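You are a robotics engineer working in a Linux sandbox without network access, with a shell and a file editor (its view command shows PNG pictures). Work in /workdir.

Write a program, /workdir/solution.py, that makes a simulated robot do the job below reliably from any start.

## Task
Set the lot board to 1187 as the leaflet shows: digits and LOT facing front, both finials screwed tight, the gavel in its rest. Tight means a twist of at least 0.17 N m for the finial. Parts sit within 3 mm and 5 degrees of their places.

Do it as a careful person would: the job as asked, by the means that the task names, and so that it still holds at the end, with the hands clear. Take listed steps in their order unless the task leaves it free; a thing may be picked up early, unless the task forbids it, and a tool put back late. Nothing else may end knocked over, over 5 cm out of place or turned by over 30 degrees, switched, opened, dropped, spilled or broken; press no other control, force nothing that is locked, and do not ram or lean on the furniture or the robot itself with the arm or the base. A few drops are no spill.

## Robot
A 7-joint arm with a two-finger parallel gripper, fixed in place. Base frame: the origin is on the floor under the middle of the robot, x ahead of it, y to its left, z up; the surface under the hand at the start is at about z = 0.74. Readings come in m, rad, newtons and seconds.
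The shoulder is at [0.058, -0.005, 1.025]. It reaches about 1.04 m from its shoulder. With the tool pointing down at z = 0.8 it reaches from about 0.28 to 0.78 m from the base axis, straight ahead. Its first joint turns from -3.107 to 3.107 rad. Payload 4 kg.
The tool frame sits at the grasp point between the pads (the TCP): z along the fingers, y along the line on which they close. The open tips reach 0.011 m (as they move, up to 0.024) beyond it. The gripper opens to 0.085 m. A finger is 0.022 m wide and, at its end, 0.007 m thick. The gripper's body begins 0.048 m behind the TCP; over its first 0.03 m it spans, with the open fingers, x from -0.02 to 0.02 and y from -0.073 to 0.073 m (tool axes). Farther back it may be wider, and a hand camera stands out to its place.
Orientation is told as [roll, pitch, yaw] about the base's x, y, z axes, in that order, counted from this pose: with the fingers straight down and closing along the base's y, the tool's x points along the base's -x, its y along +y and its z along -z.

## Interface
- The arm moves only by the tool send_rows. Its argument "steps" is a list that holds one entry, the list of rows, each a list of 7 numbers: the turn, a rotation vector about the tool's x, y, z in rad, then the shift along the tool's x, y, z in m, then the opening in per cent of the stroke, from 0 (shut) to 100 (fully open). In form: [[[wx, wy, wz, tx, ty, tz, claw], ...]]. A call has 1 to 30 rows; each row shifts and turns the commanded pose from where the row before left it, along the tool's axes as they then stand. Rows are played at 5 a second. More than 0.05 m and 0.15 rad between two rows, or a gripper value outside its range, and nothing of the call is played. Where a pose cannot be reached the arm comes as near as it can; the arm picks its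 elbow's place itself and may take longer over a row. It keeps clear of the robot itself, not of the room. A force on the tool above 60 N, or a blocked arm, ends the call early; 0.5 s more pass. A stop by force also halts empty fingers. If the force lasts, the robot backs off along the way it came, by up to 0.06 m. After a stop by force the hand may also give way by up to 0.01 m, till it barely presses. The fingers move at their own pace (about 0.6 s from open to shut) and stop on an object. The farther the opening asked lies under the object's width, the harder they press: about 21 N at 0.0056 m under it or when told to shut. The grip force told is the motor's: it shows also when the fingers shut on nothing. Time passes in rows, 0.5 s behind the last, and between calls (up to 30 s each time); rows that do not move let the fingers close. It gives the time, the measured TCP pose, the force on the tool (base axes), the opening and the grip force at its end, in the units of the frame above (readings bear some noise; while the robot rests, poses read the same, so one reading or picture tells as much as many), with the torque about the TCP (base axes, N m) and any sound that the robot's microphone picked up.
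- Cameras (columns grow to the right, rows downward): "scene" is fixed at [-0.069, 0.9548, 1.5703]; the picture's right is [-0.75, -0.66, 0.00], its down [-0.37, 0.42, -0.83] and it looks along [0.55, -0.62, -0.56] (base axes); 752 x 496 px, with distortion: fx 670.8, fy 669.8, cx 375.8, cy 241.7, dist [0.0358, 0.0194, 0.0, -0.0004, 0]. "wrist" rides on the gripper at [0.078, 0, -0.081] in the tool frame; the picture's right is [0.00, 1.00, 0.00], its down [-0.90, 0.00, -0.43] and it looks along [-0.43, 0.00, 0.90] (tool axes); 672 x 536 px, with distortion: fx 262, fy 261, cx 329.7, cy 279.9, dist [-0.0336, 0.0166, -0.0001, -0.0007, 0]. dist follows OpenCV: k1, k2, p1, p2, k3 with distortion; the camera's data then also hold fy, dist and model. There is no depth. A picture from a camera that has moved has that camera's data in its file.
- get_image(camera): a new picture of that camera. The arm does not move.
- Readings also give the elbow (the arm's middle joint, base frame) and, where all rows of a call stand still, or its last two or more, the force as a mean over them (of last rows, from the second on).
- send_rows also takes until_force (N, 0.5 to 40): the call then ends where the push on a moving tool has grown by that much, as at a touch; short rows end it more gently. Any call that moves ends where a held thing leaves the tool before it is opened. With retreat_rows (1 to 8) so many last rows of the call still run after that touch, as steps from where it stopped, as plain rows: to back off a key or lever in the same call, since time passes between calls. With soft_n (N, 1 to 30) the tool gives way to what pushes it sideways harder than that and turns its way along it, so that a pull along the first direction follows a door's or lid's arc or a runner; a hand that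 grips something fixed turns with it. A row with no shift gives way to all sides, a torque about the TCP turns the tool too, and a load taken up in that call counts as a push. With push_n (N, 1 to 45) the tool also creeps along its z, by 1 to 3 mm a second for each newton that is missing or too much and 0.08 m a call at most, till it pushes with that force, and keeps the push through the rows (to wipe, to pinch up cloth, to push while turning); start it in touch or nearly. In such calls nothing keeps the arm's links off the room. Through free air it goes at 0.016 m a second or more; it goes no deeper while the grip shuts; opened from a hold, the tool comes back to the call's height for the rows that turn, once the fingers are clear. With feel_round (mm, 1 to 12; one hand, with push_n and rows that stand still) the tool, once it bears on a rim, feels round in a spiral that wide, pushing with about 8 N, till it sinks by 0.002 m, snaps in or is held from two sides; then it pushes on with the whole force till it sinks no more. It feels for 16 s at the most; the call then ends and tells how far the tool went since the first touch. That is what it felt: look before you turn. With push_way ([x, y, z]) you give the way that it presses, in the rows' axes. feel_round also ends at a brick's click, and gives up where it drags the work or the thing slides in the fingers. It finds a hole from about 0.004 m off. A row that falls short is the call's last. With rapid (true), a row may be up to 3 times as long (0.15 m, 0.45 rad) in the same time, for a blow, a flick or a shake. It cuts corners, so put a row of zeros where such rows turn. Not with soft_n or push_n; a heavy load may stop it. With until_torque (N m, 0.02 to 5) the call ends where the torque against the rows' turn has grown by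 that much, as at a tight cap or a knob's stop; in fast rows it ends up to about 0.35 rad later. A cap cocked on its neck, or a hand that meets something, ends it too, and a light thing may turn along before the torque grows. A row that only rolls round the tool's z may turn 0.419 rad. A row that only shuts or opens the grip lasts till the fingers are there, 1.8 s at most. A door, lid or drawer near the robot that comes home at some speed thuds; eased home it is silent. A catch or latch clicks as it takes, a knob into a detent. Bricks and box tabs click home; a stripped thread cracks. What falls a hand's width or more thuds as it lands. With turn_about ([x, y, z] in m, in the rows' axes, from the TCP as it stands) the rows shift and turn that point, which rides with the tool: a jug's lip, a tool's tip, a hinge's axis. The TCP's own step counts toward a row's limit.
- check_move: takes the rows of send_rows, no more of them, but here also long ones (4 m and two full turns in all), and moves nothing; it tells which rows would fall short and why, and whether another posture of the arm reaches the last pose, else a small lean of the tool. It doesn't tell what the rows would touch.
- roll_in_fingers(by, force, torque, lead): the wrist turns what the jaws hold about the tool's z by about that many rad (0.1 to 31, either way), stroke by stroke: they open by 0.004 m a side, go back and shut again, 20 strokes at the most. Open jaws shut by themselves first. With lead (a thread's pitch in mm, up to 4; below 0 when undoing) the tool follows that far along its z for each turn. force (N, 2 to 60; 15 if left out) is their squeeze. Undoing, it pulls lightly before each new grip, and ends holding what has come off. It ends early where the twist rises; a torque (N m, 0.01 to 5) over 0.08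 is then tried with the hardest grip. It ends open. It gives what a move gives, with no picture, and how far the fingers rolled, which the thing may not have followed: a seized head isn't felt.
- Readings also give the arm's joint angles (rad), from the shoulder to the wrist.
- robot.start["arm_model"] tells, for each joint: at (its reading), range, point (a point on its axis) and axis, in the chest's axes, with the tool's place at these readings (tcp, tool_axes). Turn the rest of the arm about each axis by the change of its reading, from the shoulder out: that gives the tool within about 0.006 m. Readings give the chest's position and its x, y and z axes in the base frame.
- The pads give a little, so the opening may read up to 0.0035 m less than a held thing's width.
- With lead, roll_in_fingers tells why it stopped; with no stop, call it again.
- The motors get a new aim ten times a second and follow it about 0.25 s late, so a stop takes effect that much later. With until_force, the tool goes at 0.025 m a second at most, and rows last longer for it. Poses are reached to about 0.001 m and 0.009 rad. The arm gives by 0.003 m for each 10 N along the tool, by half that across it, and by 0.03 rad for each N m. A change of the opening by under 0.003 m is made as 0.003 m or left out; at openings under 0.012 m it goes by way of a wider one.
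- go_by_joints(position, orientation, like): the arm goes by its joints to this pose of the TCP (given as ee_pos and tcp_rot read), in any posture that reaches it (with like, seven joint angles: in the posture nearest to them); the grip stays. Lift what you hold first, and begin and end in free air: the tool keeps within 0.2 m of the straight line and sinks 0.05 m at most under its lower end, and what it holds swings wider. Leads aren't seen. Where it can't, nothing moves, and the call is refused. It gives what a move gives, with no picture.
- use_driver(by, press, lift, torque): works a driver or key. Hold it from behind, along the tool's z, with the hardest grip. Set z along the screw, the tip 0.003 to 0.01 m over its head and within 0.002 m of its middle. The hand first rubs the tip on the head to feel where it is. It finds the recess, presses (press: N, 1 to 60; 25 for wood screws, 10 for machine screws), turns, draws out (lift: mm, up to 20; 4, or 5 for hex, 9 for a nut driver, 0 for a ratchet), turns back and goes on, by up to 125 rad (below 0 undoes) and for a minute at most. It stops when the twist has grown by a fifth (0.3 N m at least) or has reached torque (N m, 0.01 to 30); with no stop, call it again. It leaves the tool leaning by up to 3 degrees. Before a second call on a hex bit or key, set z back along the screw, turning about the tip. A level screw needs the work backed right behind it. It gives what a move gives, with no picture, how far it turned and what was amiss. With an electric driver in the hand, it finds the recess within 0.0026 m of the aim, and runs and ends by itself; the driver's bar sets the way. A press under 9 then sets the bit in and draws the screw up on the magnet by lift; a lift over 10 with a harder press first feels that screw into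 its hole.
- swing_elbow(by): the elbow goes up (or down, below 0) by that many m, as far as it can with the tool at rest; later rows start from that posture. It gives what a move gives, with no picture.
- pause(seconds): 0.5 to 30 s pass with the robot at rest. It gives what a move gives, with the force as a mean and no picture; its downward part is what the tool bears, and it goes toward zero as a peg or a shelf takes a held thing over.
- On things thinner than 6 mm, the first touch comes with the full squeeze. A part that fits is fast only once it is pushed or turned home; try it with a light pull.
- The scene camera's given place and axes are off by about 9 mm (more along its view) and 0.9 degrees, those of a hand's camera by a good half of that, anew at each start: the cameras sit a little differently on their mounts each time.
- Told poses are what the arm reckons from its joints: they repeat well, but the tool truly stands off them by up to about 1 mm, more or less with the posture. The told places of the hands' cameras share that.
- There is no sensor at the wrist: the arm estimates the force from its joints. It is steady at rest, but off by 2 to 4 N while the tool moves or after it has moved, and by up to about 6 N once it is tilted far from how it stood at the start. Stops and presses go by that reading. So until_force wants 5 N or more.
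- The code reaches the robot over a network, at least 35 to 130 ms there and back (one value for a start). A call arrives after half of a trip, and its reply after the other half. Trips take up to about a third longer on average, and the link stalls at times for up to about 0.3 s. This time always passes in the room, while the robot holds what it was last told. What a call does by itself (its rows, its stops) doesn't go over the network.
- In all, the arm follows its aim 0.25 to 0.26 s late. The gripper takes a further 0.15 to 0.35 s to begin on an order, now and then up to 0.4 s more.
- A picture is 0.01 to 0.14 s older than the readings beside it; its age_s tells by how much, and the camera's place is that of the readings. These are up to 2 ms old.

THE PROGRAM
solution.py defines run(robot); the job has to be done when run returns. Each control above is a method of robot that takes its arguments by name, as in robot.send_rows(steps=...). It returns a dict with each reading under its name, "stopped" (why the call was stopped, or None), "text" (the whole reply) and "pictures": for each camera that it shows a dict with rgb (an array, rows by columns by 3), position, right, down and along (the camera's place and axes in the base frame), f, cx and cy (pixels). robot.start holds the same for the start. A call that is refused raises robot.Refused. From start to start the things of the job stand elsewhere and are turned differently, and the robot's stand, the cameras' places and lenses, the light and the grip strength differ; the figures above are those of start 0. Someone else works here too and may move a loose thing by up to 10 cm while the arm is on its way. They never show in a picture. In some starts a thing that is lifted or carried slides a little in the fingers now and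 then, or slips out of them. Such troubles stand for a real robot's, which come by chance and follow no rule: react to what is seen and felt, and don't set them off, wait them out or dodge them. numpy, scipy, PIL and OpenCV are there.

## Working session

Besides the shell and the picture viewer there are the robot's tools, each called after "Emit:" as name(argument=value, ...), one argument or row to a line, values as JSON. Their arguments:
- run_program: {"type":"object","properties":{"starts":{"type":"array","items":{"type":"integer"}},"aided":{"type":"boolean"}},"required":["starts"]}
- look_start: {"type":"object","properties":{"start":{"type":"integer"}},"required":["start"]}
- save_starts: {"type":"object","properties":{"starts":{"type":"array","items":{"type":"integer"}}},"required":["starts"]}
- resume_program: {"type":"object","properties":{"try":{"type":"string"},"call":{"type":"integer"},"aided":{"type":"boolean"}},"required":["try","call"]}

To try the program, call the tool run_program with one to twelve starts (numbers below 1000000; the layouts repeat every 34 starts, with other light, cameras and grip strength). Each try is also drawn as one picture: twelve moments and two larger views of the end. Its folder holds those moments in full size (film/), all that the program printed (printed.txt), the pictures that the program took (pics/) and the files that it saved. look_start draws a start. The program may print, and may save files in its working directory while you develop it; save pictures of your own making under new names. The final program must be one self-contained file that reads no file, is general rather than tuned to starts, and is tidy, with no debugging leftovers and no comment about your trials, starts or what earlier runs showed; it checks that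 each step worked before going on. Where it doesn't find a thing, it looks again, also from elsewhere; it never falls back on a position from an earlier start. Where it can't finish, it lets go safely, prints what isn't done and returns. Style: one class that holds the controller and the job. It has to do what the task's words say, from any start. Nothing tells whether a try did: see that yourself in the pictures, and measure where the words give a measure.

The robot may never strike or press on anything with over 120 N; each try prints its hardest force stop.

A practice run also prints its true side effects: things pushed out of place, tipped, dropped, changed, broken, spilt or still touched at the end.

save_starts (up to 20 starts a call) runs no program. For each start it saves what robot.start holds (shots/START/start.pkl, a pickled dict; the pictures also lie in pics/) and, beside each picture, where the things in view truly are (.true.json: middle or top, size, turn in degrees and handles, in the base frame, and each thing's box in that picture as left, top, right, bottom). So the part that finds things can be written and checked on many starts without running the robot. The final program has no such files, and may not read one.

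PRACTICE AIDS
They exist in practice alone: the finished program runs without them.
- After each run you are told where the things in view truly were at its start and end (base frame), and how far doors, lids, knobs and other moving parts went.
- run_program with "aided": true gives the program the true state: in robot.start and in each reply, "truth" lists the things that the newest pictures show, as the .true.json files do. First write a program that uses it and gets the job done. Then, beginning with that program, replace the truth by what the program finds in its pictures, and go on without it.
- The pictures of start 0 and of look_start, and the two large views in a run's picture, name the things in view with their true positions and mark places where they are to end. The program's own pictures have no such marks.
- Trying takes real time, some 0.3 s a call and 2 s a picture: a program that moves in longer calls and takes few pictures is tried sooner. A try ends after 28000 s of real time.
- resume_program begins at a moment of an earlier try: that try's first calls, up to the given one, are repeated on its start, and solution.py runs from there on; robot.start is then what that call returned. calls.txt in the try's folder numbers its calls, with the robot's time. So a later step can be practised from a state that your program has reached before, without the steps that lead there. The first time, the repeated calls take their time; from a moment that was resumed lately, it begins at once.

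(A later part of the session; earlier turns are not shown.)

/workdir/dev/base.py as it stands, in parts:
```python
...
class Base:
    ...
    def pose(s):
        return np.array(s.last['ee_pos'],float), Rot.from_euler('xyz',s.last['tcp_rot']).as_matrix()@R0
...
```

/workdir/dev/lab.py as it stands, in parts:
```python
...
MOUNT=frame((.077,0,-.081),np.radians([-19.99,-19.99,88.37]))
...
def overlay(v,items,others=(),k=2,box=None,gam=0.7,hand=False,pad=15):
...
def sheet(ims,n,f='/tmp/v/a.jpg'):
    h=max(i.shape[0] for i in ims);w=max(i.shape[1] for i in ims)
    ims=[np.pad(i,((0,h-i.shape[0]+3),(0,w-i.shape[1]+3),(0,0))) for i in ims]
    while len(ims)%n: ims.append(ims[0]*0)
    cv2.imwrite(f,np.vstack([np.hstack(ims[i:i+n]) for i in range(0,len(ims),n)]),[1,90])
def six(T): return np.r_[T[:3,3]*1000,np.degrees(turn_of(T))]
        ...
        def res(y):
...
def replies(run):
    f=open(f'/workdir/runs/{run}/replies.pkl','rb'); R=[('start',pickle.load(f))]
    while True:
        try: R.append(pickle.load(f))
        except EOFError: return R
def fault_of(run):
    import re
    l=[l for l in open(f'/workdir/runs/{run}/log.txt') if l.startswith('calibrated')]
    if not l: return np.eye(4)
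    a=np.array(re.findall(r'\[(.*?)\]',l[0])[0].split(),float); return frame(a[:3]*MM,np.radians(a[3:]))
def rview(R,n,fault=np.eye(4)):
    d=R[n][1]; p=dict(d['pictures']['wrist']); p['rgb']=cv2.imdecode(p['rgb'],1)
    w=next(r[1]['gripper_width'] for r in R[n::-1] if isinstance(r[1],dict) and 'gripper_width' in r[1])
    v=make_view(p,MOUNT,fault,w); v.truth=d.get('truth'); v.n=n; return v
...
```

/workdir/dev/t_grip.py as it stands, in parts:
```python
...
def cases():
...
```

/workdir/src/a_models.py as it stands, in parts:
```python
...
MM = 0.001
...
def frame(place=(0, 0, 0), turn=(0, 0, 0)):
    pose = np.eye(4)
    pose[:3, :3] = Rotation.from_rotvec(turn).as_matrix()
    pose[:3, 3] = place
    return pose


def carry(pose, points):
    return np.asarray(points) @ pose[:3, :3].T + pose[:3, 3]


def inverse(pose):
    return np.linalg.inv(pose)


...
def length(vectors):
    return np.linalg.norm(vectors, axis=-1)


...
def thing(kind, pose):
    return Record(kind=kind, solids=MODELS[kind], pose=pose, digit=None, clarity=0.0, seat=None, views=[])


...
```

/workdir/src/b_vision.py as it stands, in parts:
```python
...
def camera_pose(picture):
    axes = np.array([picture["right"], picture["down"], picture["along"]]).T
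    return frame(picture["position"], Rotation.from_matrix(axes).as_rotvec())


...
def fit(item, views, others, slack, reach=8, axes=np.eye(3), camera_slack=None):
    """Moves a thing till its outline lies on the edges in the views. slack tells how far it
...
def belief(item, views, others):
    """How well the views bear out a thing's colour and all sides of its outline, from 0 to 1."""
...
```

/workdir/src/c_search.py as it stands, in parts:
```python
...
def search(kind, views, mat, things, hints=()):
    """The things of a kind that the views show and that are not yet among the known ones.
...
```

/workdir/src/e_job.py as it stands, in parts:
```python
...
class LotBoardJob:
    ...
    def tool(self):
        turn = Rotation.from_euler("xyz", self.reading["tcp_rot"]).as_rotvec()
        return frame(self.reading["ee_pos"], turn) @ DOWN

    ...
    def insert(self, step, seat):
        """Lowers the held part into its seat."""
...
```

```bash
cd /workdir && cat src/a_models.py src/b_vision.py
```

```text
"""Sets the lot board to 1187: four tiles, the header rail, two finials and the gavel.

Parts are found with the hand camera, by fitting the outlines of simple solid models to
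its pictures. A part's own frame has x to its back, y to its left and z up. Models are
written in millimetres, all else is in metres and radians.
"""
import functools
import itertools
from types import SimpleNamespace as Record

import cv2
import numpy as np
from scipy import ndimage
from scipy.spatial import ConvexHull
from scipy.spatial.transform import Rotation

NUMBER = "1187"
TABLE = 0.74
MM = 0.001
X, Y, Z = np.eye(3)
RED, WHITE, BRASS, WOOD, DARK, MAT, HAND, NOTHING = range(8)


# Frames: 4 x 4 matrices.

def frame(place=(0, 0, 0), turn=(0, 0, 0)):
    pose = np.eye(4)
    pose[:3, :3] = Rotation.from_rotvec(turn).as_matrix()
    pose[:3, 3] = place
    return pose


def carry(pose, points):
    return np.asarray(points) @ pose[:3, :3].T + pose[:3, 3]


def inverse(pose):
    return np.linalg.inv(pose)


def turn_of(pose):
    return Rotation.from_matrix(pose[:3, :3]).as_rotvec()


def shifted(pose, by):
    return frame(by) @ pose


def length(vectors):
    return np.linalg.norm(vectors, axis=-1)


def direction(slope, bearing):
    """The unit vector that leans from the vertical by slope."""
    return np.array([np.sin(slope) * np.cos(bearing), np.sin(slope) * np.sin(bearing), np.cos(slope)])


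def attitude(pose, squared=False):
    """How a part is tilted, whatever its heading, as a rotation vector. Squared, it is the nearest
    tilt at which one of its axes is upright."""
    up = pose[2, :3]
    if squared:
        up = np.sign(up) * np.eye(3)[abs(up).argmax()]
    axis = np.cross(up, Z) + 1e-9 * X
    return axis / length(axis) * np.arccos(np.clip(up[2], -1, 1))


# Models: lists of convex solids.

def solid(points, tint, sharp=False):
    """The convex hull of points; the creases of a sharp one show in pictures."""
    points = np.asarray(points, float) * MM
    hull = ConvexHull(points)
    planes, face = np.unique(hull.equations.round(7), axis=0, return_inverse=True)
    edges = [(*np.delete(corners, k), face[i], face[j])
             for i, corners in enumerate(hull.simplices)
             for k, j in enumerate(hull.neighbors[i]) if face[i] < face[j]]
    edges = np.array(edges)
    low, high = points.min(0), points.max(0)
    return Record(points=points[hull.vertices], planes=planes, ends=points[edges[:, :2]],
                  faces=edges[:, 2:], tint=tint, sharp=sharp,
                  middle=(low + high) / 2, half=(high - low) / 2)


def block(xs, ys, zs):
    return np.array(list(itertools.product(xs, ys, zs)), float)


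def rounded(half_x, half_y, radius, z):
    """The outline of a rectangle with round corners, at one height."""
    arc = np.linspace(0, np.pi / 2, 4)
    return [(i * (half_x - radius + radius * np.cos(a)), j * (half_y - radius + radius * np.sin(a)), z)
            for i in (-1, 1) for j in (-1, 1) for a in arc]


def turned(profile, at=(0, 0, 0), axis=2):
    """The points of a body of revolution, from (height, radius) pairs."""
    angles = np.arange(16) * np.pi / 8
    points = [(r * np.cos(a), r * np.sin(a), h) for h, r in profile for a in angles]
    return np.roll(points, axis - 2, axis=1) + at


ROW = 40
SLOTS = (78, 26, -26, -78)
STUDS = (122, -122)


def board_model():
    """The felt, the base and the gavel's fork; the posts with their studs; the guides for the tiles."""
    base = [rounded(68 - inset, 143 - inset, 4, z)
            for inset, z in ((0, 8), (0, 20.4), (0.5, 22.2), (1.8, 23.5), (3.6, 24))]
    parts = [solid(block((-69.8, 69.8), (-144.6, 144.6), (0, 7.8)), DARK), solid(np.vstack(base), RED),
             solid(block((-40.2, -15.8), (-73.8, -66.2), (24, 46)), BRASS)]
    for y in STUDS:
        parts += [solid(turned(profile, (ROW, y, 0)), tint) for profile, tint in (
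            ([(24, 13), (30, 13)], RED), ([(30, 8), (50.5, 11.4), (90, 7.3)], RED),
            ([(86.3, 7.3), (89.3, 12), (95, 12)], RED), ([(95, 2.9), (135, 2.9), (136, 2)], BRASS))]
    for y in range(-104, 105, 52):
        sides = (y - (6.3 if y > -100 else 0.5), y + (6.3 if y < 100 else 0.5))
        parts.append(solid(block((ROW - 6, ROW + 6), (y - 1.2, y + 1.2), (24, 64)), BRASS))
        parts += [solid(np.vstack([block((ROW + 5.5 * i,), sides, (24, 60)),
                                   block((ROW + 8.6 * i,), sides, (24, 64))]), BRASS) for i in (-1, 1)]
    return parts


def leaflet_model():
    return [solid(np.vstack([block((0, 193), (-210, 210), (0,)), block((135,), (-210, 210), (265,))]), WHITE)]


MODELS = {
    "board": board_model(),
    "leaflet": leaflet_model(),
    "holder": [solid(block((-25, 25), (-34, 34), (-43, -35)), WOOD),
               solid(block((-11, 11), (-32, 32), (-35, -21)), WOOD)],
    "tile": [solid(block((-5, 5), (-23, 23), (-35, 35)), WHITE, sharp=True)],
    "rail": [solid(rounded(13, 137, 3, -15) + rounded(13, 137, 3, 15), RED)],
    "finial": [solid(turned([(-7, 11.9), (5.7, 11.9), (9.5, 4.5)]), BRASS),
               solid(turned([(9, 4.5), (14.3, 8.6), (20.4, 7.2), (25, 1.5)]), BRASS)],
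    "gavel": [solid(turned([(0, 15), (29.4 * end, 17.6), (33 * end, 14)], axis=0), WOOD) for end in (-1, 1)]
    + [solid(turned([(-15, 7.6), (-38, 5.5)], axis=1), WOOD),
       solid(turned([(-38, 5.5), (-180, 7.4), (-196.5, 6.8)], axis=1), WOOD)],
}


def fingertip(opening):
    """How far the fingertips reach beyond the TCP, in mm."""
    return np.sqrt(57 ** 2 - (opening / MM / 2 - 5) ** 2) - 32.8


@functools.cache
def hand_model(opening):
    """The gripper, its camera and the wrist in the tool frame; the first six are the fingers."""
    gap, tip = opening / MM / 2, fingertip(opening)
    parts = []
    for side in ((1, 1, 1), (1, -1, 1)):
        knuckle = block((-15, 15), (gap + 1, gap + 30), (tip - 46,))
        parts += [block((-11, 11), (gap, gap + 7.5), (tip, tip - 38)) * side,
                  np.vstack([block((-9, 9), (gap + 7, gap + 13), (tip - 12,)), knuckle]) * side,
                  np.vstack([knuckle * (1.3, 1, 1), block((-20, 20), (4, 66 + gap / 6), (-62, -95))]) * side]
    parts += [block((-20, 20), (-25, 25), (-48, -95)), turned([(-90, 38), (-160, 40)]),
              block((-55, -30), (-17, 17), (-86, -125)), block((62, 100), (-16, 16), (-76, -125)),
              block((0, 75), (-45, 45), (-125, -170)), turned([(-160, 47), (-360, 50)])]
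    return [solid(points, HAND) for points in parts]


def thing(kind, pose):
    return Record(kind=kind, solids=MODELS[kind], pose=pose, digit=None, clarity=0.0, seat=None, views=[])


def depth_in(solids, points):
    """How far points lie outside the solids at least; below zero inside."""
    return np.min([(points @ part.planes[:, :3].T + part.planes[:, 3]).max(-1) for part in solids], 0)


def resting(kind, turn, floor=0.0):
    """The pose of a part that is turned like this and bears on a floor above the table."""
    pose = frame(turn=turn)
    lowest = min(carry(pose, part.points)[:, 2].min() for part in MODELS[kind])
    return shifted(pose, Z * (TABLE + floor - lowest))


def glyphs(drawing):
    """Grey pictures by name, from drawings that stand side by side under their names."""
    names, *rows = [line.split() for line in drawing.strip().split("\n")]
    return {name: np.array([["#+.".index(mark) for mark in row[k]] for row in rows], np.float32)
            for k, name in enumerate(names)}


DIGITS = glyphs("""
1           3           4           7           8
....+++.... ...+###+... ......+++.. .+++++++++. ...+###+...
...+###.... ..#######.. .....+##+.. .+#######+. ..###+###..
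..##+##.... .+##...##+. ....+###+.. .......##.. ..##...##+.
..+..##.... .......##+. ....#++#+.. ......+#+.. .+##...##+.
.....##.... .......##.. ...+#.+#+.. ......##... ..##...##..
.....##.... ....++##... ...#+.+#+.. .....+#+... ...#####+..
.....##.... ....+###... ..##..+#+.. .....##.... ..+##+##+..
.....##.... ......+##+. .+#...+#+.. ....+#+.... .+##...##+.
.....##.... .......+#+. .##+++###+. ....##..... .+#+...+##.
.....##.... .+#+...+#+. .+++++###+. ....##..... .+##...+##.
..+++##++.. .+##+.+##+. ......+#+.. ...+##..... .+##+..##+.
..########. ..+#####+.. ......+#+.. ...+#+..... ..+#####+..
...+++..... ....+++.... .......+... ........... ....+++....
""")
HEADING = glyphs("""
LOT
.........................................
..###+..........+##+++#+......#++###++#+.
..+##...........##....##+.....#..+##..++.
..+##..........###....+##.....+..+##...+.
..+##..........##+.....##+.......+##.....
..+##..........##+.....##+.......+##.....
..+##..........##+.....##+.......+##.....
..+##..........###....+##........+##.....
..+##....++....+##....+##........+##.....
..+##++++##.....##++++##+........###+....
.+####++##+.....++#++##+........+###++...
""")


# Pictures.

def ramp(values, zero, one):
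    return np.clip((values - zero) / (one - zero), 0, 1)


def project(view, points):
    """Pixels and depths of points given in the base frame."""
    seen = carry(inverse(view.camera), points)
    depth = np.maximum(seen[..., 2:], 1e-3)
    return seen[..., :2] / depth * view.focus + view.centre, depth[..., 0]


def rays(view, pixels):
    """The directions through pixels, scaled to a depth of 1."""
    flat = (pixels - view.centre) / view.focus
    return np.concatenate([flat, np.ones_like(flat[..., :1])], -1) @ view.camera[:3, :3].T


def sample(image, pixels):
    """The image's values at an array of pixels that has two leading axes."""
    return cv2.remap(image, pixels.astype(np.float32), None, cv2.INTER_LINEAR,
                     borderMode=cv2.BORDER_REPLICATE)


def within(view, pixels, border):
    return ((pixels >= border) & (pixels < np.array(view.rgb.shape[1::-1]) - border)).all(-1)


def pixel_grid(view, step):
    rows, columns = view.rgb.shape[:2]
    return np.stack(np.meshgrid(np.arange(0., columns, step), np.arange(0., rows, step)), -1)


def cast(view, things, pixels):
    """What the models put at pixels: depth, tint, and the index of the thing."""
    ways = rays(view, pixels.reshape(-1, 2))
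    depth, tint, owner = np.full(len(ways), np.inf), np.full(len(ways), NOTHING), np.full(len(ways), -1)
    square = (ways ** 2).sum(1)
    for index, item in enumerate([*things, view.hand]):
        eye = carry(inverse(item.pose), view.camera[:3, 3])
        local = ways @ item.pose[:3, :3]
        for part in item.solids:
            offset = part.middle - eye
            near = np.flatnonzero(offset @ offset - (local @ offset) ** 2 / square < part.half @ part.half)
            if not len(near):
                continue
            slope = local[near] @ part.planes[:, :3].T + 1e-12
            cross = -(part.planes[:, :3] @ eye + part.planes[:, 3]) / slope
            enter = np.where(slope < 0, cross, 0).max(1)
            leave = np.where(slope > 0, cross, np.inf).min(1)
            hit = (enter < leave) & (enter < depth[near])
            depth[near[hit]], tint[near[hit]], owner[near[hit]] = enter[hit], part.tint, index
    return [values.reshape(pixels.shape[:-1]) for values in (depth, tint, owner)]


def tint_maps(view):
    """How well each pixel fits each tint, judged against the colour of the mat."""
    logs = np.log(cv2.GaussianBlur(view.rgb, (0, 0), 0.6) + 4)
    colour = np.stack([logs[..., 0] - logs[..., 1], logs[..., 1] - logs[..., 2], logs[..., 1]], -1)
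    ways = rays(view, pixel_grid(view, 4))
    eye = view.camera[:3, 3]
    spots = eye + ways * (TABLE - eye[2]) / np.minimum(ways[..., 2:], -1e-3)
    seen = colour[::4, ::4][(abs(spots[..., 0] - 0.6) < 0.33) & (abs(spots[..., 1]) < 0.52)]
    seen = seen[(seen[:, 0] < 0.36) & (seen[:, 1] > 0.1) & (seen[:, 2] > np.log(60))]
    mat = np.median(seen, 0) if len(seen) > 100 else (0.12, 0.3, 5)
    red, yellow, light = np.moveaxis(colour - mat, -1, 0).astype(np.float32)
    maps = {
        RED: ramp(red - 0.5 * np.maximum(yellow, 0), 0.1, 0.25) * ramp(yellow, 0.6, 0.35),
        WHITE: ramp(-yellow - red, 0.08, 0.2) * ramp(light, -1.1, -0.7),
        BRASS: ramp(yellow, 0.25, 0.5) * ramp(yellow - red, -0.05, 0.15),
        WOOD: ramp(yellow + 1.5 * red, 0.17, 0.35) * ramp(yellow - red, -0.15, 0),
        DARK: ramp(light, -0.7, -1.2),
        MAT: ramp(abs(yellow + red), 0.2, 0.1) * ramp(light, -1.2, -0.7),
    }
    return [(255 * maps[tint]).astype(np.uint8) for tint in sorted(maps)]


def make_view(picture, mount, fault, opening):
    """A picture freed of distortion, with its camera. mount is the camera's told place on
    the tool, fault the step from there to its true place."""
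    lens = np.array([[picture["f"], 0, picture["cx"]], [0, picture["fy"], picture["cy"]], [0, 0, 1]])
    maps = cv2.initUndistortRectifyMap(lens, np.array(picture["dist"], float), None, lens,
                                       picture["rgb"].shape[1::-1], cv2.CV_32FC1)
    told = camera_pose(picture)
    view = Record(rgb=cv2.remap(picture["rgb"].astype(np.float32), *maps, cv2.INTER_CUBIC,
                                borderMode=cv2.BORDER_REPLICATE).clip(0, 255),
                  focus=np.diag(lens)[:2], centre=lens[:2, 2], camera=told @ fault,
                  hand=Record(pose=told @ inverse(mount), solids=hand_model(round(opening, 3))[:7]))
    view.tints = tint_maps(view)
    return view


def camera_pose(picture):
    axes = np.array([picture["right"], picture["down"], picture["along"]]).T
    return frame(picture["position"], Rotation.from_matrix(axes).as_rotvec())


# Fitting outlines.

def outline(view, item, others):
    """Points on the edges of a thing that should show in a view, with their outward
    normals in the picture and the tint inside them (NOTHING at a crease)."""
    eye = carry(inverse(item.pose), view.camera[:3, 3])
    found = []
    for part in item.solids:
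        facing = (part.planes[:, :3] @ eye + part.planes[:, 3] > 0)[part.faces].sum(1)
        chosen = (facing == 1) | ((facing == 2) & part.sharp)
        ends, crease = part.ends[chosen], facing[chosen] == 2
        pixels, depth = project(view, carry(item.pose, ends))
        run = pixels[:, 1] - pixels[:, 0]
        spans = np.where(depth.min(1) > 0.01, length(run), 0).clip(0, 900)
        count = np.round(np.minimum(spans / 2.5, 2.5 * np.sqrt(spans)) + 0.2).astype(int)
        edge = np.repeat(np.arange(len(ends)), count)
        share = (np.arange(len(edge)) - (np.cumsum(count) - count)[edge] + 0.5) / count[edge]
        normal = run[edge, ::-1] * (1, -1) / length(run[edge])[:, None]
        inner = project(view, carry(item.pose, part.points.mean(0)))[0]
        normal *= np.sign(((pixels[edge, 0] - inner) * normal).sum(1) + 1e-9)[:, None]
        points = ends[edge, 0] + share[:, None] * (ends[edge, 1] - ends[edge, 0])
        found.append((points, normal, np.full(len(edge), part.tint), crease[edge]))
    points, normal, tint, crease = map(np.concatenate, zip(*found))
    pixels, depth = project(view, carry(item.pose, points))
    beside = pixels[:, None] + normal[:, None] * np.array([-0.7, 1.5, 3])[:, None]
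    depths, tints, owner = cast(view, [item, *others], beside)
    shows = (owner[:, 0] == 0) & (tints[:, 0] == tint) & (depths[:, 0] > depth - 0.012)
    contrast = (tints[:, 1] != tint) & (depths[:, 1] > depth - 0.008) | crease
    keep = shows & contrast & (tints[:, 1:] != HAND).all(1) & within(view, pixels, 8)
    return points[keep], normal[keep], np.where(crease, NOTHING, tint)[keep]


def find_edges(view, pixels, normal, tint, reach):
    """For each outline point the offset along its normal to the likeliest edge, and how
    clear that edge is, from 0 to 1."""
    steps = np.arange(-reach - 3, reach + 3.1, 0.5)
    line = pixels[:, None] + normal[:, None] * steps[:, None]
    along = (normal[:, ::-1] * (1, -1))[:, None]
    colours = sum(sample(view.rgb, line + k * along) for k in (-1, 0, 1)) / 3
    slope = length(colours[:, 2:] - colours[:, :-2])[:, 4:-4]
    fits = np.zeros(line.shape[:2])
    for kind in set(tint) - {NOTHING}:
        fits[tint == kind] = sample(view.tints[kind], line[tint == kind]) / 255
    drop = (fits[:, :-12] + fits[:, 2:-10] - fits[:, 10:-2] - fits[:, 12:]) / 2
    drop[tint == NOTHING] = 0.3
    before, peak, after = slope[:, :-2], slope[:, 1:-1], slope[:, 2:]
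    clear = (peak >= before) * (peak > after) * peak ** 2 / (peak ** 2 + 100) * ramp(drop, -0.25, 0.6)
    best = (clear * peak ** 0.3 * np.exp(-0.7 * (steps[6:-6] / reach) ** 2)).argmax(1)
    before, peak, after, clear = (a[np.arange(len(best)), best] for a in (before, peak, after, clear))
    return steps[6:-6][best] + 0.25 * (after - before) / np.maximum(2 * peak - before - after, 1e-6), clear


def fit(item, views, others, slack, reach=8, axes=np.eye(3), camera_slack=None):
    """Moves a thing till its outline lies on the edges in the views. slack tells how far it
    may plausibly shift along and turn about the axes. With camera_slack the camera's place on
    the tool is fitted too; that correction is returned."""
    slack = np.concatenate([slack, np.full(6, 1e-9) if camera_slack is None else camera_slack])
    start, cameras, twist = item.pose, [view.camera for view in views], np.zeros(12)
    for span in [reach] * 2 + [r for r in (12, 8, 5, 3) if r < reach] + [2, 2]:
        marks = []
        for view in views:
            points, normal, tint = outline(view, item, others)
            if len(points):
                pixels = project(view, carry(item.pose, points))[0]
                offset, clear = find_edges(view, pixels, normal, tint, span)
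                marks.append((view, points, normal, (pixels * normal).sum(1) + offset, clear))
        for tolerance in np.array([1, 0.6, 0.35, 0.2]) * span:
            matrix, vector = np.diag(slack ** -2.), -twist / slack ** 2
            for view, points, normal, target, clear in marks:
                world = carry(item.pose, points)
                seen = carry(inverse(view.camera), world)
                miss = (project(view, world)[0] * normal).sum(1) - target
                pull = normal * view.focus / seen[:, 2:]
                pull = np.column_stack([pull, -(pull * seen[:, :2]).sum(1) / seen[:, 2]])
                force = pull @ view.camera[:3, :3].T
                rows = np.hstack([force @ axes, np.cross(world - item.pose[:3, 3], force) @ axes,
                                  -pull, -np.cross(seen, pull)])
                weight = clear / (1 + (miss / tolerance) ** 2) ** 2 / (1 + 0.5 * tolerance ** 2)
                matrix += rows.T @ (rows * weight[:, None])
                vector -= rows.T @ (miss * weight)
            twist += slack * np.linalg.solve(matrix * np.outer(slack, slack), vector * slack)
            item.pose = (frame(start[:3, 3] + axes @ twist[:3], axes @ twist[3:6])
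                         @ shifted(start, -start[:3, 3]))
            if camera_slack is not None:
                for view, camera in zip(views, cameras):
                    view.camera = camera @ frame(twist[6:9], twist[9:])
    return frame(twist[6:9], twist[9:])


def belief(item, views, others):
    """How well the views bear out a thing's colour and all sides of its outline, from 0 to 1."""
    sides, inside = [[], [], [], []], [np.zeros(2)]
    for view in views:
        points, normal, tint = outline(view, item, others)
        if len(points):
            pixels = project(view, carry(item.pose, points))[0]
            offset, clear = find_edges(view, pixels, normal, tint, 2)
            side = np.round(np.arctan2(normal[:, 1], normal[:, 0]) / np.pi * 2).astype(int) % 4
            for k, marks in enumerate(sides):
                marks.extend((clear * ramp(abs(offset), 2.2, 1.2))[side == k])
            spots = np.stack(np.meshgrid(*np.linspace(pixels.min(0), pixels.max(0), 16).T), -1)
            _, tints, owner = cast(view, [item, *others], spots)
            inside += [sample(view.tints[kind], spots)[(owner == 0) & (tints == kind)] / 255
                       for kind in set(tint) - {NOTHING}]
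    shares = [np.mean(marks) + 0.02 for marks in sides if len(marks) >= 4]
    if len(shares) < 2:
        return 0.0
    return np.exp(np.log(shares).mean()) * ramp(np.concatenate(inside).mean(), 0.05, 0.5)
```

```bash
cd /workdir && cat dev/lab.py; cat dev/ed.py; ls dev
```

```text
import sys,pickle,glob,time,json; import numpy as np, cv2
import types
def build(files):
    return ''.join(open('/workdir/src/'+f).read() for f in files)
import os
S=types.ModuleType('S'); exec(compile(build(sorted(f for f in os.listdir('/workdir/src') if f.endswith('.py'))),'core','exec'),S.__dict__)
globals().update({k:v for k,v in S.__dict__.items() if not k.startswith('__')})
np.set_printoptions(precision=2,suppress=True,linewidth=170)
R0=np.diag([-1.,1,-1])
def toolpose(r):
    T=np.eye(4); T[:3,:3]=Rotation.from_euler('xyz',r['tcp_rot']).as_matrix()@R0; T[:3,3]=r['ee_pos']; return T
def mount_of(s):
    r=pickle.load(open(f'/workdir/shots/{s%34}/start.pkl','rb')); return inverse(toolpose(r))@camera_pose(r['pictures']['wrist'])
MOUNT=frame((.077,0,-.081),np.radians([-19.99,-19.99,88.37]))
def lv(f,fault=np.eye(4),w=None):
    r=pickle.load(open(f,'rb'))
    if w is None: w=r.get('reading',r).get('gripper_width',0.085)
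    v=make_view(r['pictures']['wrist'],MOUNT,fault,w); v.truth=r.get('truth'); return v
def overlay(v,items,others=(),k=2,box=None,gam=0.7,hand=False,pad=15):
    P=[]
    for it in items:
        pts,n,t=outline(v,it,[o for o in [*items,*others] if o is not it])
        if len(pts):
            px=project(v,carry(it.pose,pts))[0]; off,cl=find_edges(v,px,n,t,2); P+=[(p,c*(abs(o)<1.2)) for p,c,o in zip(px,cl,off)]
    if box=='auto':
        a=np.array([p for p,c in P]) if P else np.array([[300,250.]]); box=(*np.maximum(a.min(0)-pad,0).astype(int),*np.minimum(a.max(0)+pad,(672,536)).astype(int))
    x0,y0,x1,y1=box or (0,0,672,536)
    if k>50: k=max(1,min(14,k/max(x1-x0,y1-y0)))
    im=cv2.resize((255*(v.rgb[y0:y1,x0:x1,::-1]/255)**gam).astype(np.uint8),None,fx=k,fy=k,interpolation=cv2.INTER_CUBIC)
    f=lambda p:tuple(np.round((p-(x0,y0)+0.5)*k-0.5).astype(int).tolist())
    for p,c in P: cv2.circle(im,f(p),1,(0,255,0) if c>0.3 else (255,0,255),-1)
    if hand:
        for s in v.hand.solids:
            for e in s.ends:
                q,d=project(v,carry(v.hand.pose,e))
                if d.min()>0.01: cv2.line(im,f(q[0]),f(q[1]),(255,255,0),1)
    return im
def sheet(ims,n,f='/tmp/v/a.jpg'):
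    h=max(i.shape[0] for i in ims);w=max(i.shape[1] for i in ims)
    ims=[np.pad(i,((0,h-i.shape[0]+3),(0,w-i.shape[1]+3),(0,0))) for i in ims]
    while len(ims)%n: ims.append(ims[0]*0)
    cv2.imwrite(f,np.vstack([np.hstack(ims[i:i+n]) for i in range(0,len(ims),n)]),[1,90])
def six(T): return np.r_[T[:3,3]*1000,np.degrees(turn_of(T))]
LAY=pickle.load(open('/workdir/dev/layouts.pkl','rb'))
def tr(s,name): return [t for t in LAY[s%34] if name in t['name']]
FLAT=np.array([.02,.02,1e-5,1e-5,1e-5,.2]); CAM=np.array([.004]*3+[.008]*3)
def shapefit(make,par,jobs,sig=None,cam=True,spans=(4,3,2,2),verbose=True):
    """make(par)->list of (points_mm,tint); jobs: list of dict(item,views,others,slack). Camera fault per job."""
    from scipy.optimize import least_squares
    keys=list(par); x0=np.array([par[k] for k in keys],float); x=x0.copy(); sig=np.array([(sig or {}).get(k,3.) for k in keys])
    for span in spans:
        parts=make(dict(zip(keys,x))); solids=[solid(p,t) for p,t in parts]; M=[]
        for ji,j in enumerate(jobs):
            it=j['item']; it.solids=solids
            for v in j['views']:
                pts,n,t=outline(v,it,j.get('others',[]))
                if not len(pts): continue
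                px=project(v,carry(it.pose,pts))[0]; off,cl=find_edges(v,px,n,t,span); q=px+n*off[:,None]
                own=np.argmin([abs((pts@s.planes[:,:3].T+s.planes[:,3]).max(1))+(t!=s.tint) for s in solids],0)
                for k in set(own):
                    m=(own==k)&(cl>0.2)
                    if m.any(): M.append((ji,v,k,q[m],np.sqrt(cl[m])))
        nj=len(jobs); per=12 if cam else 6
        def res(y):
            P=[np.asarray(p,float)*MM for p,t in make(dict(zip(keys,y)))]; o=[]; e=y[len(keys):].reshape(nj,per)
            T=[frame(j['item'].pose[:3,3]+a[:3]*MM,a[3:6]*.01)@shifted(j['item'].pose,-j['item'].pose[:3,3]) for j,a in zip(jobs,e)]
            C=[frame(a[6:9]*MM,a[9:]*.01) if cam else np.eye(4) for a in e]; cache={}
            for ji,v,k,q,w in M:
                if (ji,id(v)) not in cache: cache[ji,id(v)]=inverse(v.camera@C[ji])@T[ji]
                s=carry(cache[ji,id(v)],P[k]); px=s[:,:2]/np.maximum(s[:,2:],.005)*v.focus+v.centre
                eq=ConvexHull(px).equations; o.append((q@eq[:,:2].T+eq[:,2]).max(1)*w)
            return np.concatenate(o),T,C
        y=np.r_[x,np.zeros(nj*per)]; S_=np.r_[sig,np.concatenate([np.r_[j['slack'][:3]/MM,j['slack'][3:]*100,[5]*3+[1]*3][:per] for j in jobs])]; y0=np.r_[x0,np.zeros(nj*per)]
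        r=res(y)[0]; J=np.array([(res(y+0.02*d)[0]-r)/0.02 for d in np.eye(len(y))]).T; dy=0*y
        for tol in (span*.6,span*.4,span*.25,span*.2,span*.2):
            w=1/(1+((r+J@dy)/tol)**2)**2; dy=np.linalg.solve(J.T@(J*w[:,None])+np.diag(S_**-2.),-J.T@(r*w)-(y-y0)/S_**2)
        y+=dy; x=y[:len(keys)]; r,T,C=res(y)
        for j,t,c in zip(jobs,T,C):
            j['item'].pose=t; j['fault']=j.get('fault',np.eye(4))@c
            for v in j['views']: v.camera=v.camera@c
        if verbose: print(span,len(r),np.median(abs(r)).round(3))
    sd=np.sqrt(np.diag(np.linalg.inv(J.T@(J*w[:,None])+np.diag(S_**-2.))))
    print(', '.join(f'{k} {a:.2f}±{b:.2f}' for k,a,b in zip(keys,x,sd)))
    solids=[solid(p,t) for p,t in make(dict(zip(keys,x)))]
    for j in jobs: j['item'].solids=solids
    return dict(zip(keys,x))

KIND={'lot board':'board','header rail':'rail','finial':'finial','gavel':'gavel','tile holder':'holder','leaflet':'leaflet'}
def from_truth(t):
    n=t['name']; k='tile' if n.startswith('number') else KIND.get(n)
    if not k: return None
    T=frame(t['centre'],(0,0,np.radians(t['yaw']+90)))
    if k in('board','holder'): T[2,3]=TABLE
    if k=='leaflet': T[2,3]=TABLE; T=T@frame((-.0965,0,0))
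    if k=='gavel': T=T@frame((0,.0905,0.004),(0.04,0,0))
    if k=='finial': T=T@frame(turn=(np.radians(t['tilt']),0,0))@frame((0,0,-.009))
    a=thing(k,T); a.name=n; return a
def scene(T): return [x for x in map(from_truth,T) if x]
def replies(run):
    f=open(f'/workdir/runs/{run}/replies.pkl','rb'); R=[('start',pickle.load(f))]
    while True:
        try: R.append(pickle.load(f))
        except EOFError: return R
def fault_of(run):
    import re
    l=[l for l in open(f'/workdir/runs/{run}/log.txt') if l.startswith('calibrated')]
    if not l: return np.eye(4)
    a=np.array(re.findall(r'\[(.*?)\]',l[0])[0].split(),float); return frame(a[:3]*MM,np.radians(a[3:]))
def rview(R,n,fault=np.eye(4)):
    d=R[n][1]; p=dict(d['pictures']['wrist']); p['rgb']=cv2.imdecode(p['rgb'],1)
    w=next(r[1]['gripper_width'] for r in R[n::-1] if isinstance(r[1],dict) and 'gripper_width' in r[1])
    v=make_view(p,MOUNT,fault,w); v.truth=d.get('truth'); v.n=n; return v
def rviews(R,a,b,fault=np.eye(4)): return [rview(R,n,fault) for n in range(a,min(b+1,len(R))) if R[n][0]=='get_image']
def tintim(v): return np.dstack([v.tints[WHITE],np.maximum(v.tints[BRASS],v.tints[WOOD]//2),v.tints[RED]])
def sub(f,a,b,c=1):
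    s=open(f).read(); assert s.count(a)>=1,(f,a); open(f,'w').write(s.replace(a,b,c))
def cut(f,a,b,new):
    s=open(f).read(); i=s.index(a); j=s.index(b,i) if b else len(s); open(f,'w').write(s[:i]+new+s[j:])
A,B,C,D,J=['/workdir/src/'+f for f in('a_models.py','b_vision.py','c_search.py','d_planning.py','e_job.py')]
base.py
cal.pkl
cal8.pkl
cal8b.pkl
d8.npy
digits.pkl
ed.py
fake.py
grips.pkl
lab.py
layouts.pkl
mk.sh
rect.py
sab.py
sfm.py
t_fall.py
t_fall2.py
t_grip.py
t_lot.py
t_mat.py
t_plan.py
t_search.py
t_stock.py
t_tumble.py
tail.py
x_feel.py
```

```bash
cd /workdir && rm -f /tmp/v/a.jpg && cat > /tmp/q2.py <<'EOF'
import sys; sys.path.insert(0,'/workdir/dev')
from lab import *
R=replies('030_start36'); F=fault_of('030_start36')
ims=[]
for n in (127,129,131,139,141,186):
    v=rview(R,n,F); ims.append(overlay(v,[],k=2,box=(180,180,480,480)))
sheet(ims,3)
EOF
python3 /tmp/q2.py; cat dev/t_grip.py
```

```text
import sys,re; sys.path.insert(0,'/workdir/dev')
from lab import *
def cases():
    f='/workdir/dev/grips.pkl'
    if os.path.exists(f): return pickle.load(open(f,'rb'))
    out=[]
    for run in sorted(os.listdir('/workdir/runs')):
        if not run.startswith(('015','023','016')): continue
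        try: R=replies(run)
        except Exception as e: print(run,e); continue
        F=fault_of(run); kind=None
        for l in open(f'/workdir/runs/{run}/log.txt'):
            if l.startswith('  plan'): kind=next(k for k in('tile','rail','finial','gavel') if k in l)
            m=re.match(r'\s+grip #(\d+) ([\d.]+) \[(.*?)\] d \[(.*?)\]',l)
            if m:
                n=int(m[1]); fr=lambda s:(lambda a:frame(a[:3]*MM,np.radians(a[3:])))(np.array(s.split(),float))
                pose,d=fr(m[3]),fr(m[4])
                if R[n][0]!='get_image' or not R[n][1].get('truth'): continue
                w=next(r[1]['gripper_width'] for r in R[n::-1] if isinstance(r[1],dict) and 'gripper_width' in r[1])
                out.append(dict(run=run,n=n,kind=kind,pose=pose,nominal=pose@inverse(d),pic=R[n][1]['pictures']['wrist'],w=w,F=F,truth=R[n][1]['truth']))
    pickle.dump(out,open(f,'wb')); return out
def setup(c):
    p=dict(c['pic']); p['rgb']=cv2.imdecode(p['rgb'],1); v=make_view(p,MOUNT,c['F'],c['w'])
    mid={"finial": (0, 0, .009), "gavel": (0, -.0905, 0)}.get(c['kind'],(0,0,0))
    T=[u for u in c['truth'] if c['kind'] in u['name'] and 'holder' not in u['name']]
    if not T: return None
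    u=min(T,key=lambda u:length(carry(c['pose'],mid)-u['centre']))
    things=[t for t in scene([x for x in c['truth'] if x is not u]) if t.kind!='holder']
    return v,things,u,mid
if __name__=='__main__':
    C=cases(); res=[]
    variants={'old':S.GRIP_CHANGES}
    exec(open(sys.argv[1]).read())
    for c in C:
        s=setup(c)
        if s is None: continue
        v,things,u,mid=s; row=[]
        for name,G in variants.items():
            S.GRIP_CHANGES=G
            job=S.LotBoardJob.__new__(S.LotBoardJob); job.things=things
            job.held=Record(part=thing(c['kind'],None),taken=inverse(v.hand.pose)@c['nominal'])
            try: job.measure_grip(v); p=job.held.part.pose
            except S.Setback: p=c['nominal']
            row.append(np.r_[(carry(p,mid)-u['centre'])*1000,np.degrees(length(turn_of(inverse(c['nominal'])@p))),belief(thing(c['kind'],p),[v],things)])
        res.append((c['kind'],row))
        if max(length(r[:3]) for r in row)>2.5: print(c['run'],c['n'],c['kind'],u['tilt'],*[r.round(1) for r in row],flush=True)
    for k in('tile','rail','finial','gavel'):
        a=np.array([r for kk,r in res if kk==k]); print(k,len(a))
        for i,name in enumerate(variants): print('  ',name,'med',np.median(abs(a[:,i]),0),'p90',np.percentile(abs(a[:,i]),90,0))
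```

View /tmp/v/a.jpg

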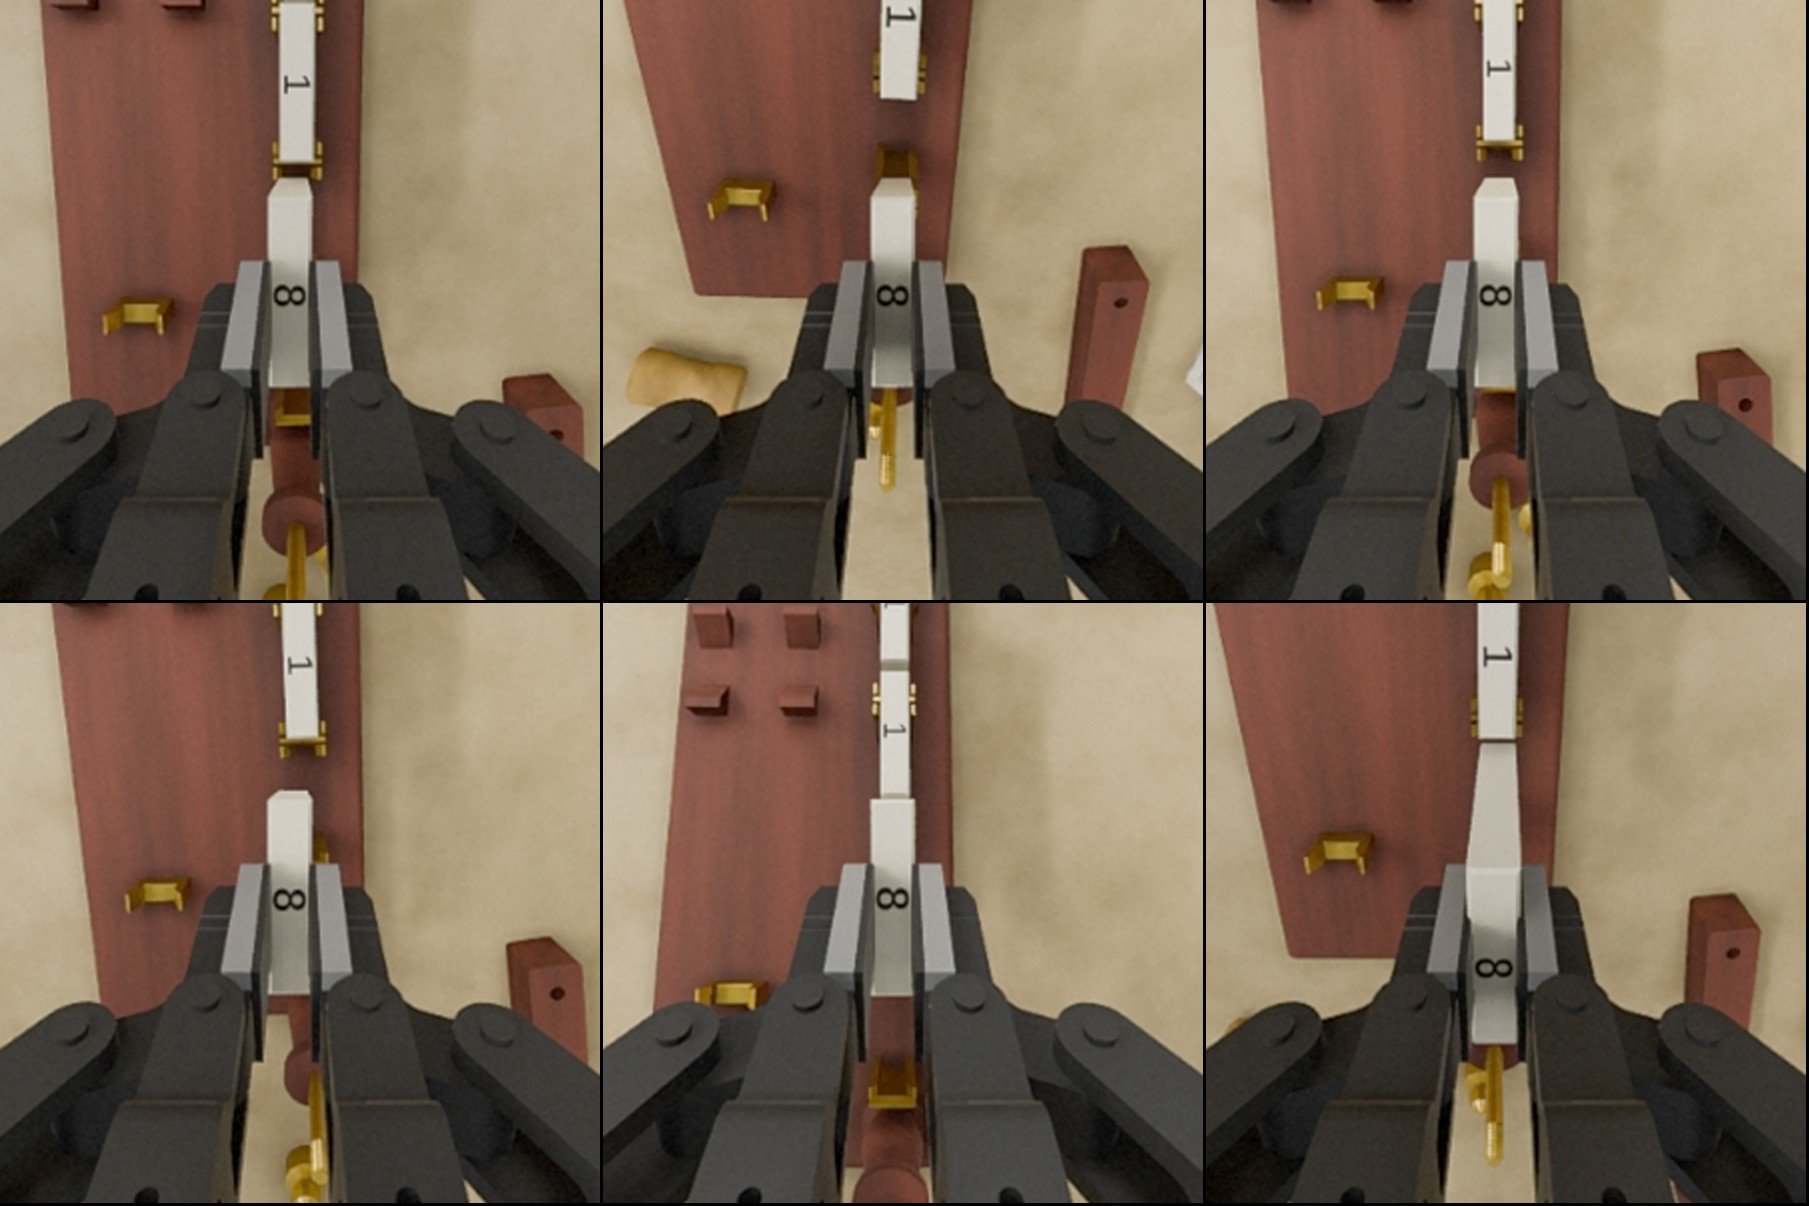

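```bash
cd /workdir && cat > /tmp/q3.py <<'EOF'
import sys; sys.path.insert(0,'/workdir/dev')
from t_grip import *
C=cases(); print(len(C)); seen=set()
for c in C:
    mid={"finial": (0, 0, .009), "gavel": (0, -.0905, 0)}.get(c['kind'],(0,0,0))
    T=[u for u in c['truth'] if c['kind'] in u['name'] and 'holder' not in u['name']]
    if not T: continue
    u=min(T,key=lambda u:length(carry(c['pose'],mid)-u['centre']))
    d=(u['centre']-carry(c['nominal'],mid))*1000
    p=c['pic']; tool=camera_pose(p)@inverse(MOUNT)
    if length(d)>5 and abs(tool[2,2])<0.99: print(c['run'],c['n'],c['kind'],'d',d.round(1),'dir',(d/length(d)).round(2),'toolz',tool[:3,2].round(2),'tilt',u['tilt'])
EOF
python3 /tmp/q3.py
```

```text
249
```

```bash
cd /workdir && sed -i 's/length(d)>5 and abs(tool\[2,2\])<0.99/length(d)>3/' /tmp/q3.py && python3 /tmp/q3.py | head -70; grep -a -h " grip #" runs/030*/log.txt runs/027*/log.txt runs/025*/log.txt | python3 -c "
import sys,re,numpy as np
for l in sys.stdin:
    m=re.search(r'grip #(\d+) ([\d.]+) \[(.*?)\] d \[(.*?)\](.*)',l); d=np.array(m[4].split(),float)
    if np.linalg.norm(d[:3])>7 or float(m[2])<0.5 or np.linalg.norm(d[3:])>4: print(m[1],m[2],d,m[5])
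"
```

```text
249
015_start14 115 tile d [-1.3 -1.1 -9. ] dir [-0.15 -0.12 -0.98] toolz [-0. -0. -1.] tilt 0
015_start15 280 finial d [2.6 1.8 0.9] dir [0.78 0.55 0.29] toolz [ 0.74  0.43 -0.52] tilt 35
015_start17 182 finial d [-0.5  8.4 11. ] dir [-0.04  0.6   0.8 ] toolz [-0.   -0.04 -1.  ] tilt 0
015_start18 107 tile d [-0.2 -3.3  1.1] dir [-0.06 -0.95  0.32] toolz [ 0.   -0.01 -1.  ] tilt 0
015_start5 66 tile d [-0.7  0.5 -5. ] dir [-0.14  0.1  -0.99] toolz [ 0.   -0.01 -1.  ] tilt 2
015_start5 68 tile d [-0.6  0.8 -5.3] dir [-0.11  0.16 -0.98] toolz [ 0.    0.04 -1.  ] tilt 1
015_start5 70 tile d [-0.7  0.7 -4.9] dir [-0.14  0.14 -0.98] toolz [ 0.   -0.01 -1.  ] tilt 2
015_start7 44 tile d [ 1.8  0.4 -3.5] dir [ 0.46  0.09 -0.89] toolz [ 0. -0. -1.] tilt 0
015_start7 100 tile d [ 1.  -0.6 -6.3] dir [ 0.15 -0.09 -0.98] toolz [ 0.  0. -1.] tilt 0
015_start9 165 tile d [-0.  -0.5 -7.8] dir [-0.   -0.07 -1.  ] toolz [-0.  0. -1.] tilt 0
016_start12 55 tile d [-1.4  1.  -2.8] dir [-0.42  0.3  -0.86] toolz [-0.13 -0.23 -0.97] tilt 90
016_start12 173 tile d [ 0.   0.2 -5.9] dir [ 0.    0.03 -1.  ] toolz [ 0.    0.14 -0.99] tilt 0
023_start23 128 tile d [-0.7 -0.9 -4. ] dir [-0.17 -0.22 -0.96] toolz [ 0.  0. -1.] tilt 0
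023_start24 91 tile d [-1.3  1.6 -4.3] dir [-0.27  0.34 -0.9 ] toolz [-0. -0. -1.] tilt 1
023_start30 47 tile d [ 1.2  0.2 -7.3] dir [ 0.16  0.03 -0.99] toolz [-0. -0. -1.] tilt 3
023_start31 137 tile d [ 0.4  0.1 -4.6] dir [ 0.09  0.03 -1.  ] toolz [ 0.    0.01 -1.  ] tilt 0
127 0.54 [ 0.3  7.8 -5.8 22.6 -0.3 -1.9]  
129 0.39 [  0.2   5.4 -13.8   0.1   0.   -0. ]  
139 0.54 [  0.1  -7.6  -8.7 -21.2   0.1  -0.5]  
47 0.56 [-0.6  0.1 -8.7 -0.  -0.1  0.1]  
83 0.49 [-1.5  0.2  0.4 -0.1 -0.1 -0. ]  
129 0.31 [ 0.8 -0.6 -1.2  0.1  0.2  0. ]  ERR [ 0.1 -1.1 -1. ] yaw -30.0 tilt 179
84 0.40 [ 0.1  0.1  0.2 -0.1  0.  -0. ]  ERR [0.9 0.  0.8] yaw -90.0 tilt 0
108 0.47 [ 0.6  0.1  0.2 -0.1 -0.  -0.1]  ERR [ 0.  -0.2  0.5] yaw -90.0 tilt 0
547 0.49 [ 0.7  0.1  0.7 -0.1  0.   0.3]  ERR [0.2 0.1 0. ] yaw -90.0 tilt 1
222 0.27 [-1.1  0.4 -1.2 -0.1 -0.3  0. ]  ERR [-0.7 -1.1 -1.6] yaw 30.0 tilt 179
439 0.57 [-0.  -0.7 -0.9 12.8 -0.4  0. ]  ERR [ -0.1 -12.7  -8.2] yaw -78.0 tilt 17
127 0.25 [ 0.4 -0.   1.3  0.1  0.  -0. ]  ERR [ 0.3 -0.7 -4. ] yaw -2.0 tilt 110
150 0.43 [ 1.4  0.6 -2.1 -0.   0.3 -0.2]  ERR [-1.3 -0.   0. ] yaw 0.0 tilt 1
170 0.43 [ 0.7 -0.2 -0.4 -0.  -0.1  0.1]  ERR [-1.5  2.2 -0.3] yaw -90.0 tilt 1
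410 0.85 [-2.3  2.2  7.9  0.1 -0.  -0.1]  ERR [-2.3  3.8  5.9] yaw -90.0 tilt 178
297 0.42 [ 0.   2.3 -2.3  6.2  0.   0. ]  ERR [-0.6 -3.4 -0.5] yaw -91.0 tilt 90
```

```bash
cd /workdir && rm -f /tmp/v/a.jpg && cat > /tmp/q2.py <<'EOF'
import sys; sys.path.insert(0,'/workdir/dev')
from lab import *
import itertools
R=replies('030_start36'); F=fault_of('030_start36')
fr=lambda a:frame(np.array(a[:3])*MM,np.radians(a[3:]))
v0=rview(R,127,F)
nominal=fr([567.5,32.1,857.2,22.5,-0.3,-1.9])@inverse(fr([0.3,7.8,-5.8,22.6,-0.3,-1.9]))
taken=inverse(v0.hand.pose)@nominal
board=thing('board',fr([529.2,49.9,740.4,0,0,0]))
things=[board]+[thing('tile',board.pose@frame((0.04,y,0.059))) for y in (0.078,0.026)]
ims=[]
for n in (127,129):
    v=rview(R,n,F); res=[]
    for y,z,t in itertools.product(range(-10,11,4),range(-26,3,4),(-0.3,-0.15,0,0.15,0.3)):
        it=thing('tile',v.hand.pose@taken@frame((0,y*MM,z*MM),(t,0,0)))
        fit(it,[v],things,np.array([.002,.002,.002,.03,.01,.01]),5)
        res.append((belief(it,[v],things),six(inverse(v.hand.pose@taken)@it.pose),it))
    res.sort(key=lambda r:-r[0]); out=[]
    for r in res:
        if all(length(r[1]-o[1])>3 for o in out): out.append(r)
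    for r in out[:8]: print(n,round(r[0],2),r[1])
    ims+=[overlay(v,[r[2]],things,k=4,box=(280,240,380,400)) for r in out[:4]]
sheet(ims,4)
EOF
python3 /tmp/q2.py
```

```text
127 0.88 [  0.31  -6.44 -20.27 -16.78   0.02   0.01]
127 0.87 [  0.43  -1.14 -22.72  -3.32  -0.09  -0.01]
127 0.85 [  0.4   -3.79 -15.84 -16.41   0.02   0.01]
127 0.85 [  0.39  -1.34 -18.49  -8.92   0.02   0.  ]
127 0.83 [  0.19  -5.19 -25.38  -9.     0.02   0.  ]
127 0.82 [  0.38   0.18 -15.26  -9.63   0.02   0.01]
127 0.81 [  0.39  -2.09 -25.42  -2.17  -0.04   0.  ]
127 0.71 [  0.38   2.02 -19.79   0.4    0.04   0.02]
129 0.99 [  0.18  -5.17 -25.21  -9.05   0.03   0.01]
129 0.95 [ -0.16  -9.85 -24.96 -17.45   0.     0.03]
129 0.7 [  0.29  -7.01 -21.12 -16.66   0.    -0.  ]
129 0.67 [  0.33   0.17 -21.69  -1.66   0.09   0.  ]
129 0.66 [  0.37  -8.6  -14.74 -17.8    0.03  -0.  ]
129 0.65 [  0.38  -0.83 -20.58  -7.45  -0.01  -0.02]
129 0.63 [  0.4   -2.92 -14.49  -8.27   0.01  -0.01]
129 0.62 [  0.39   1.97 -19.81   0.45   0.03  -0.  ]
```

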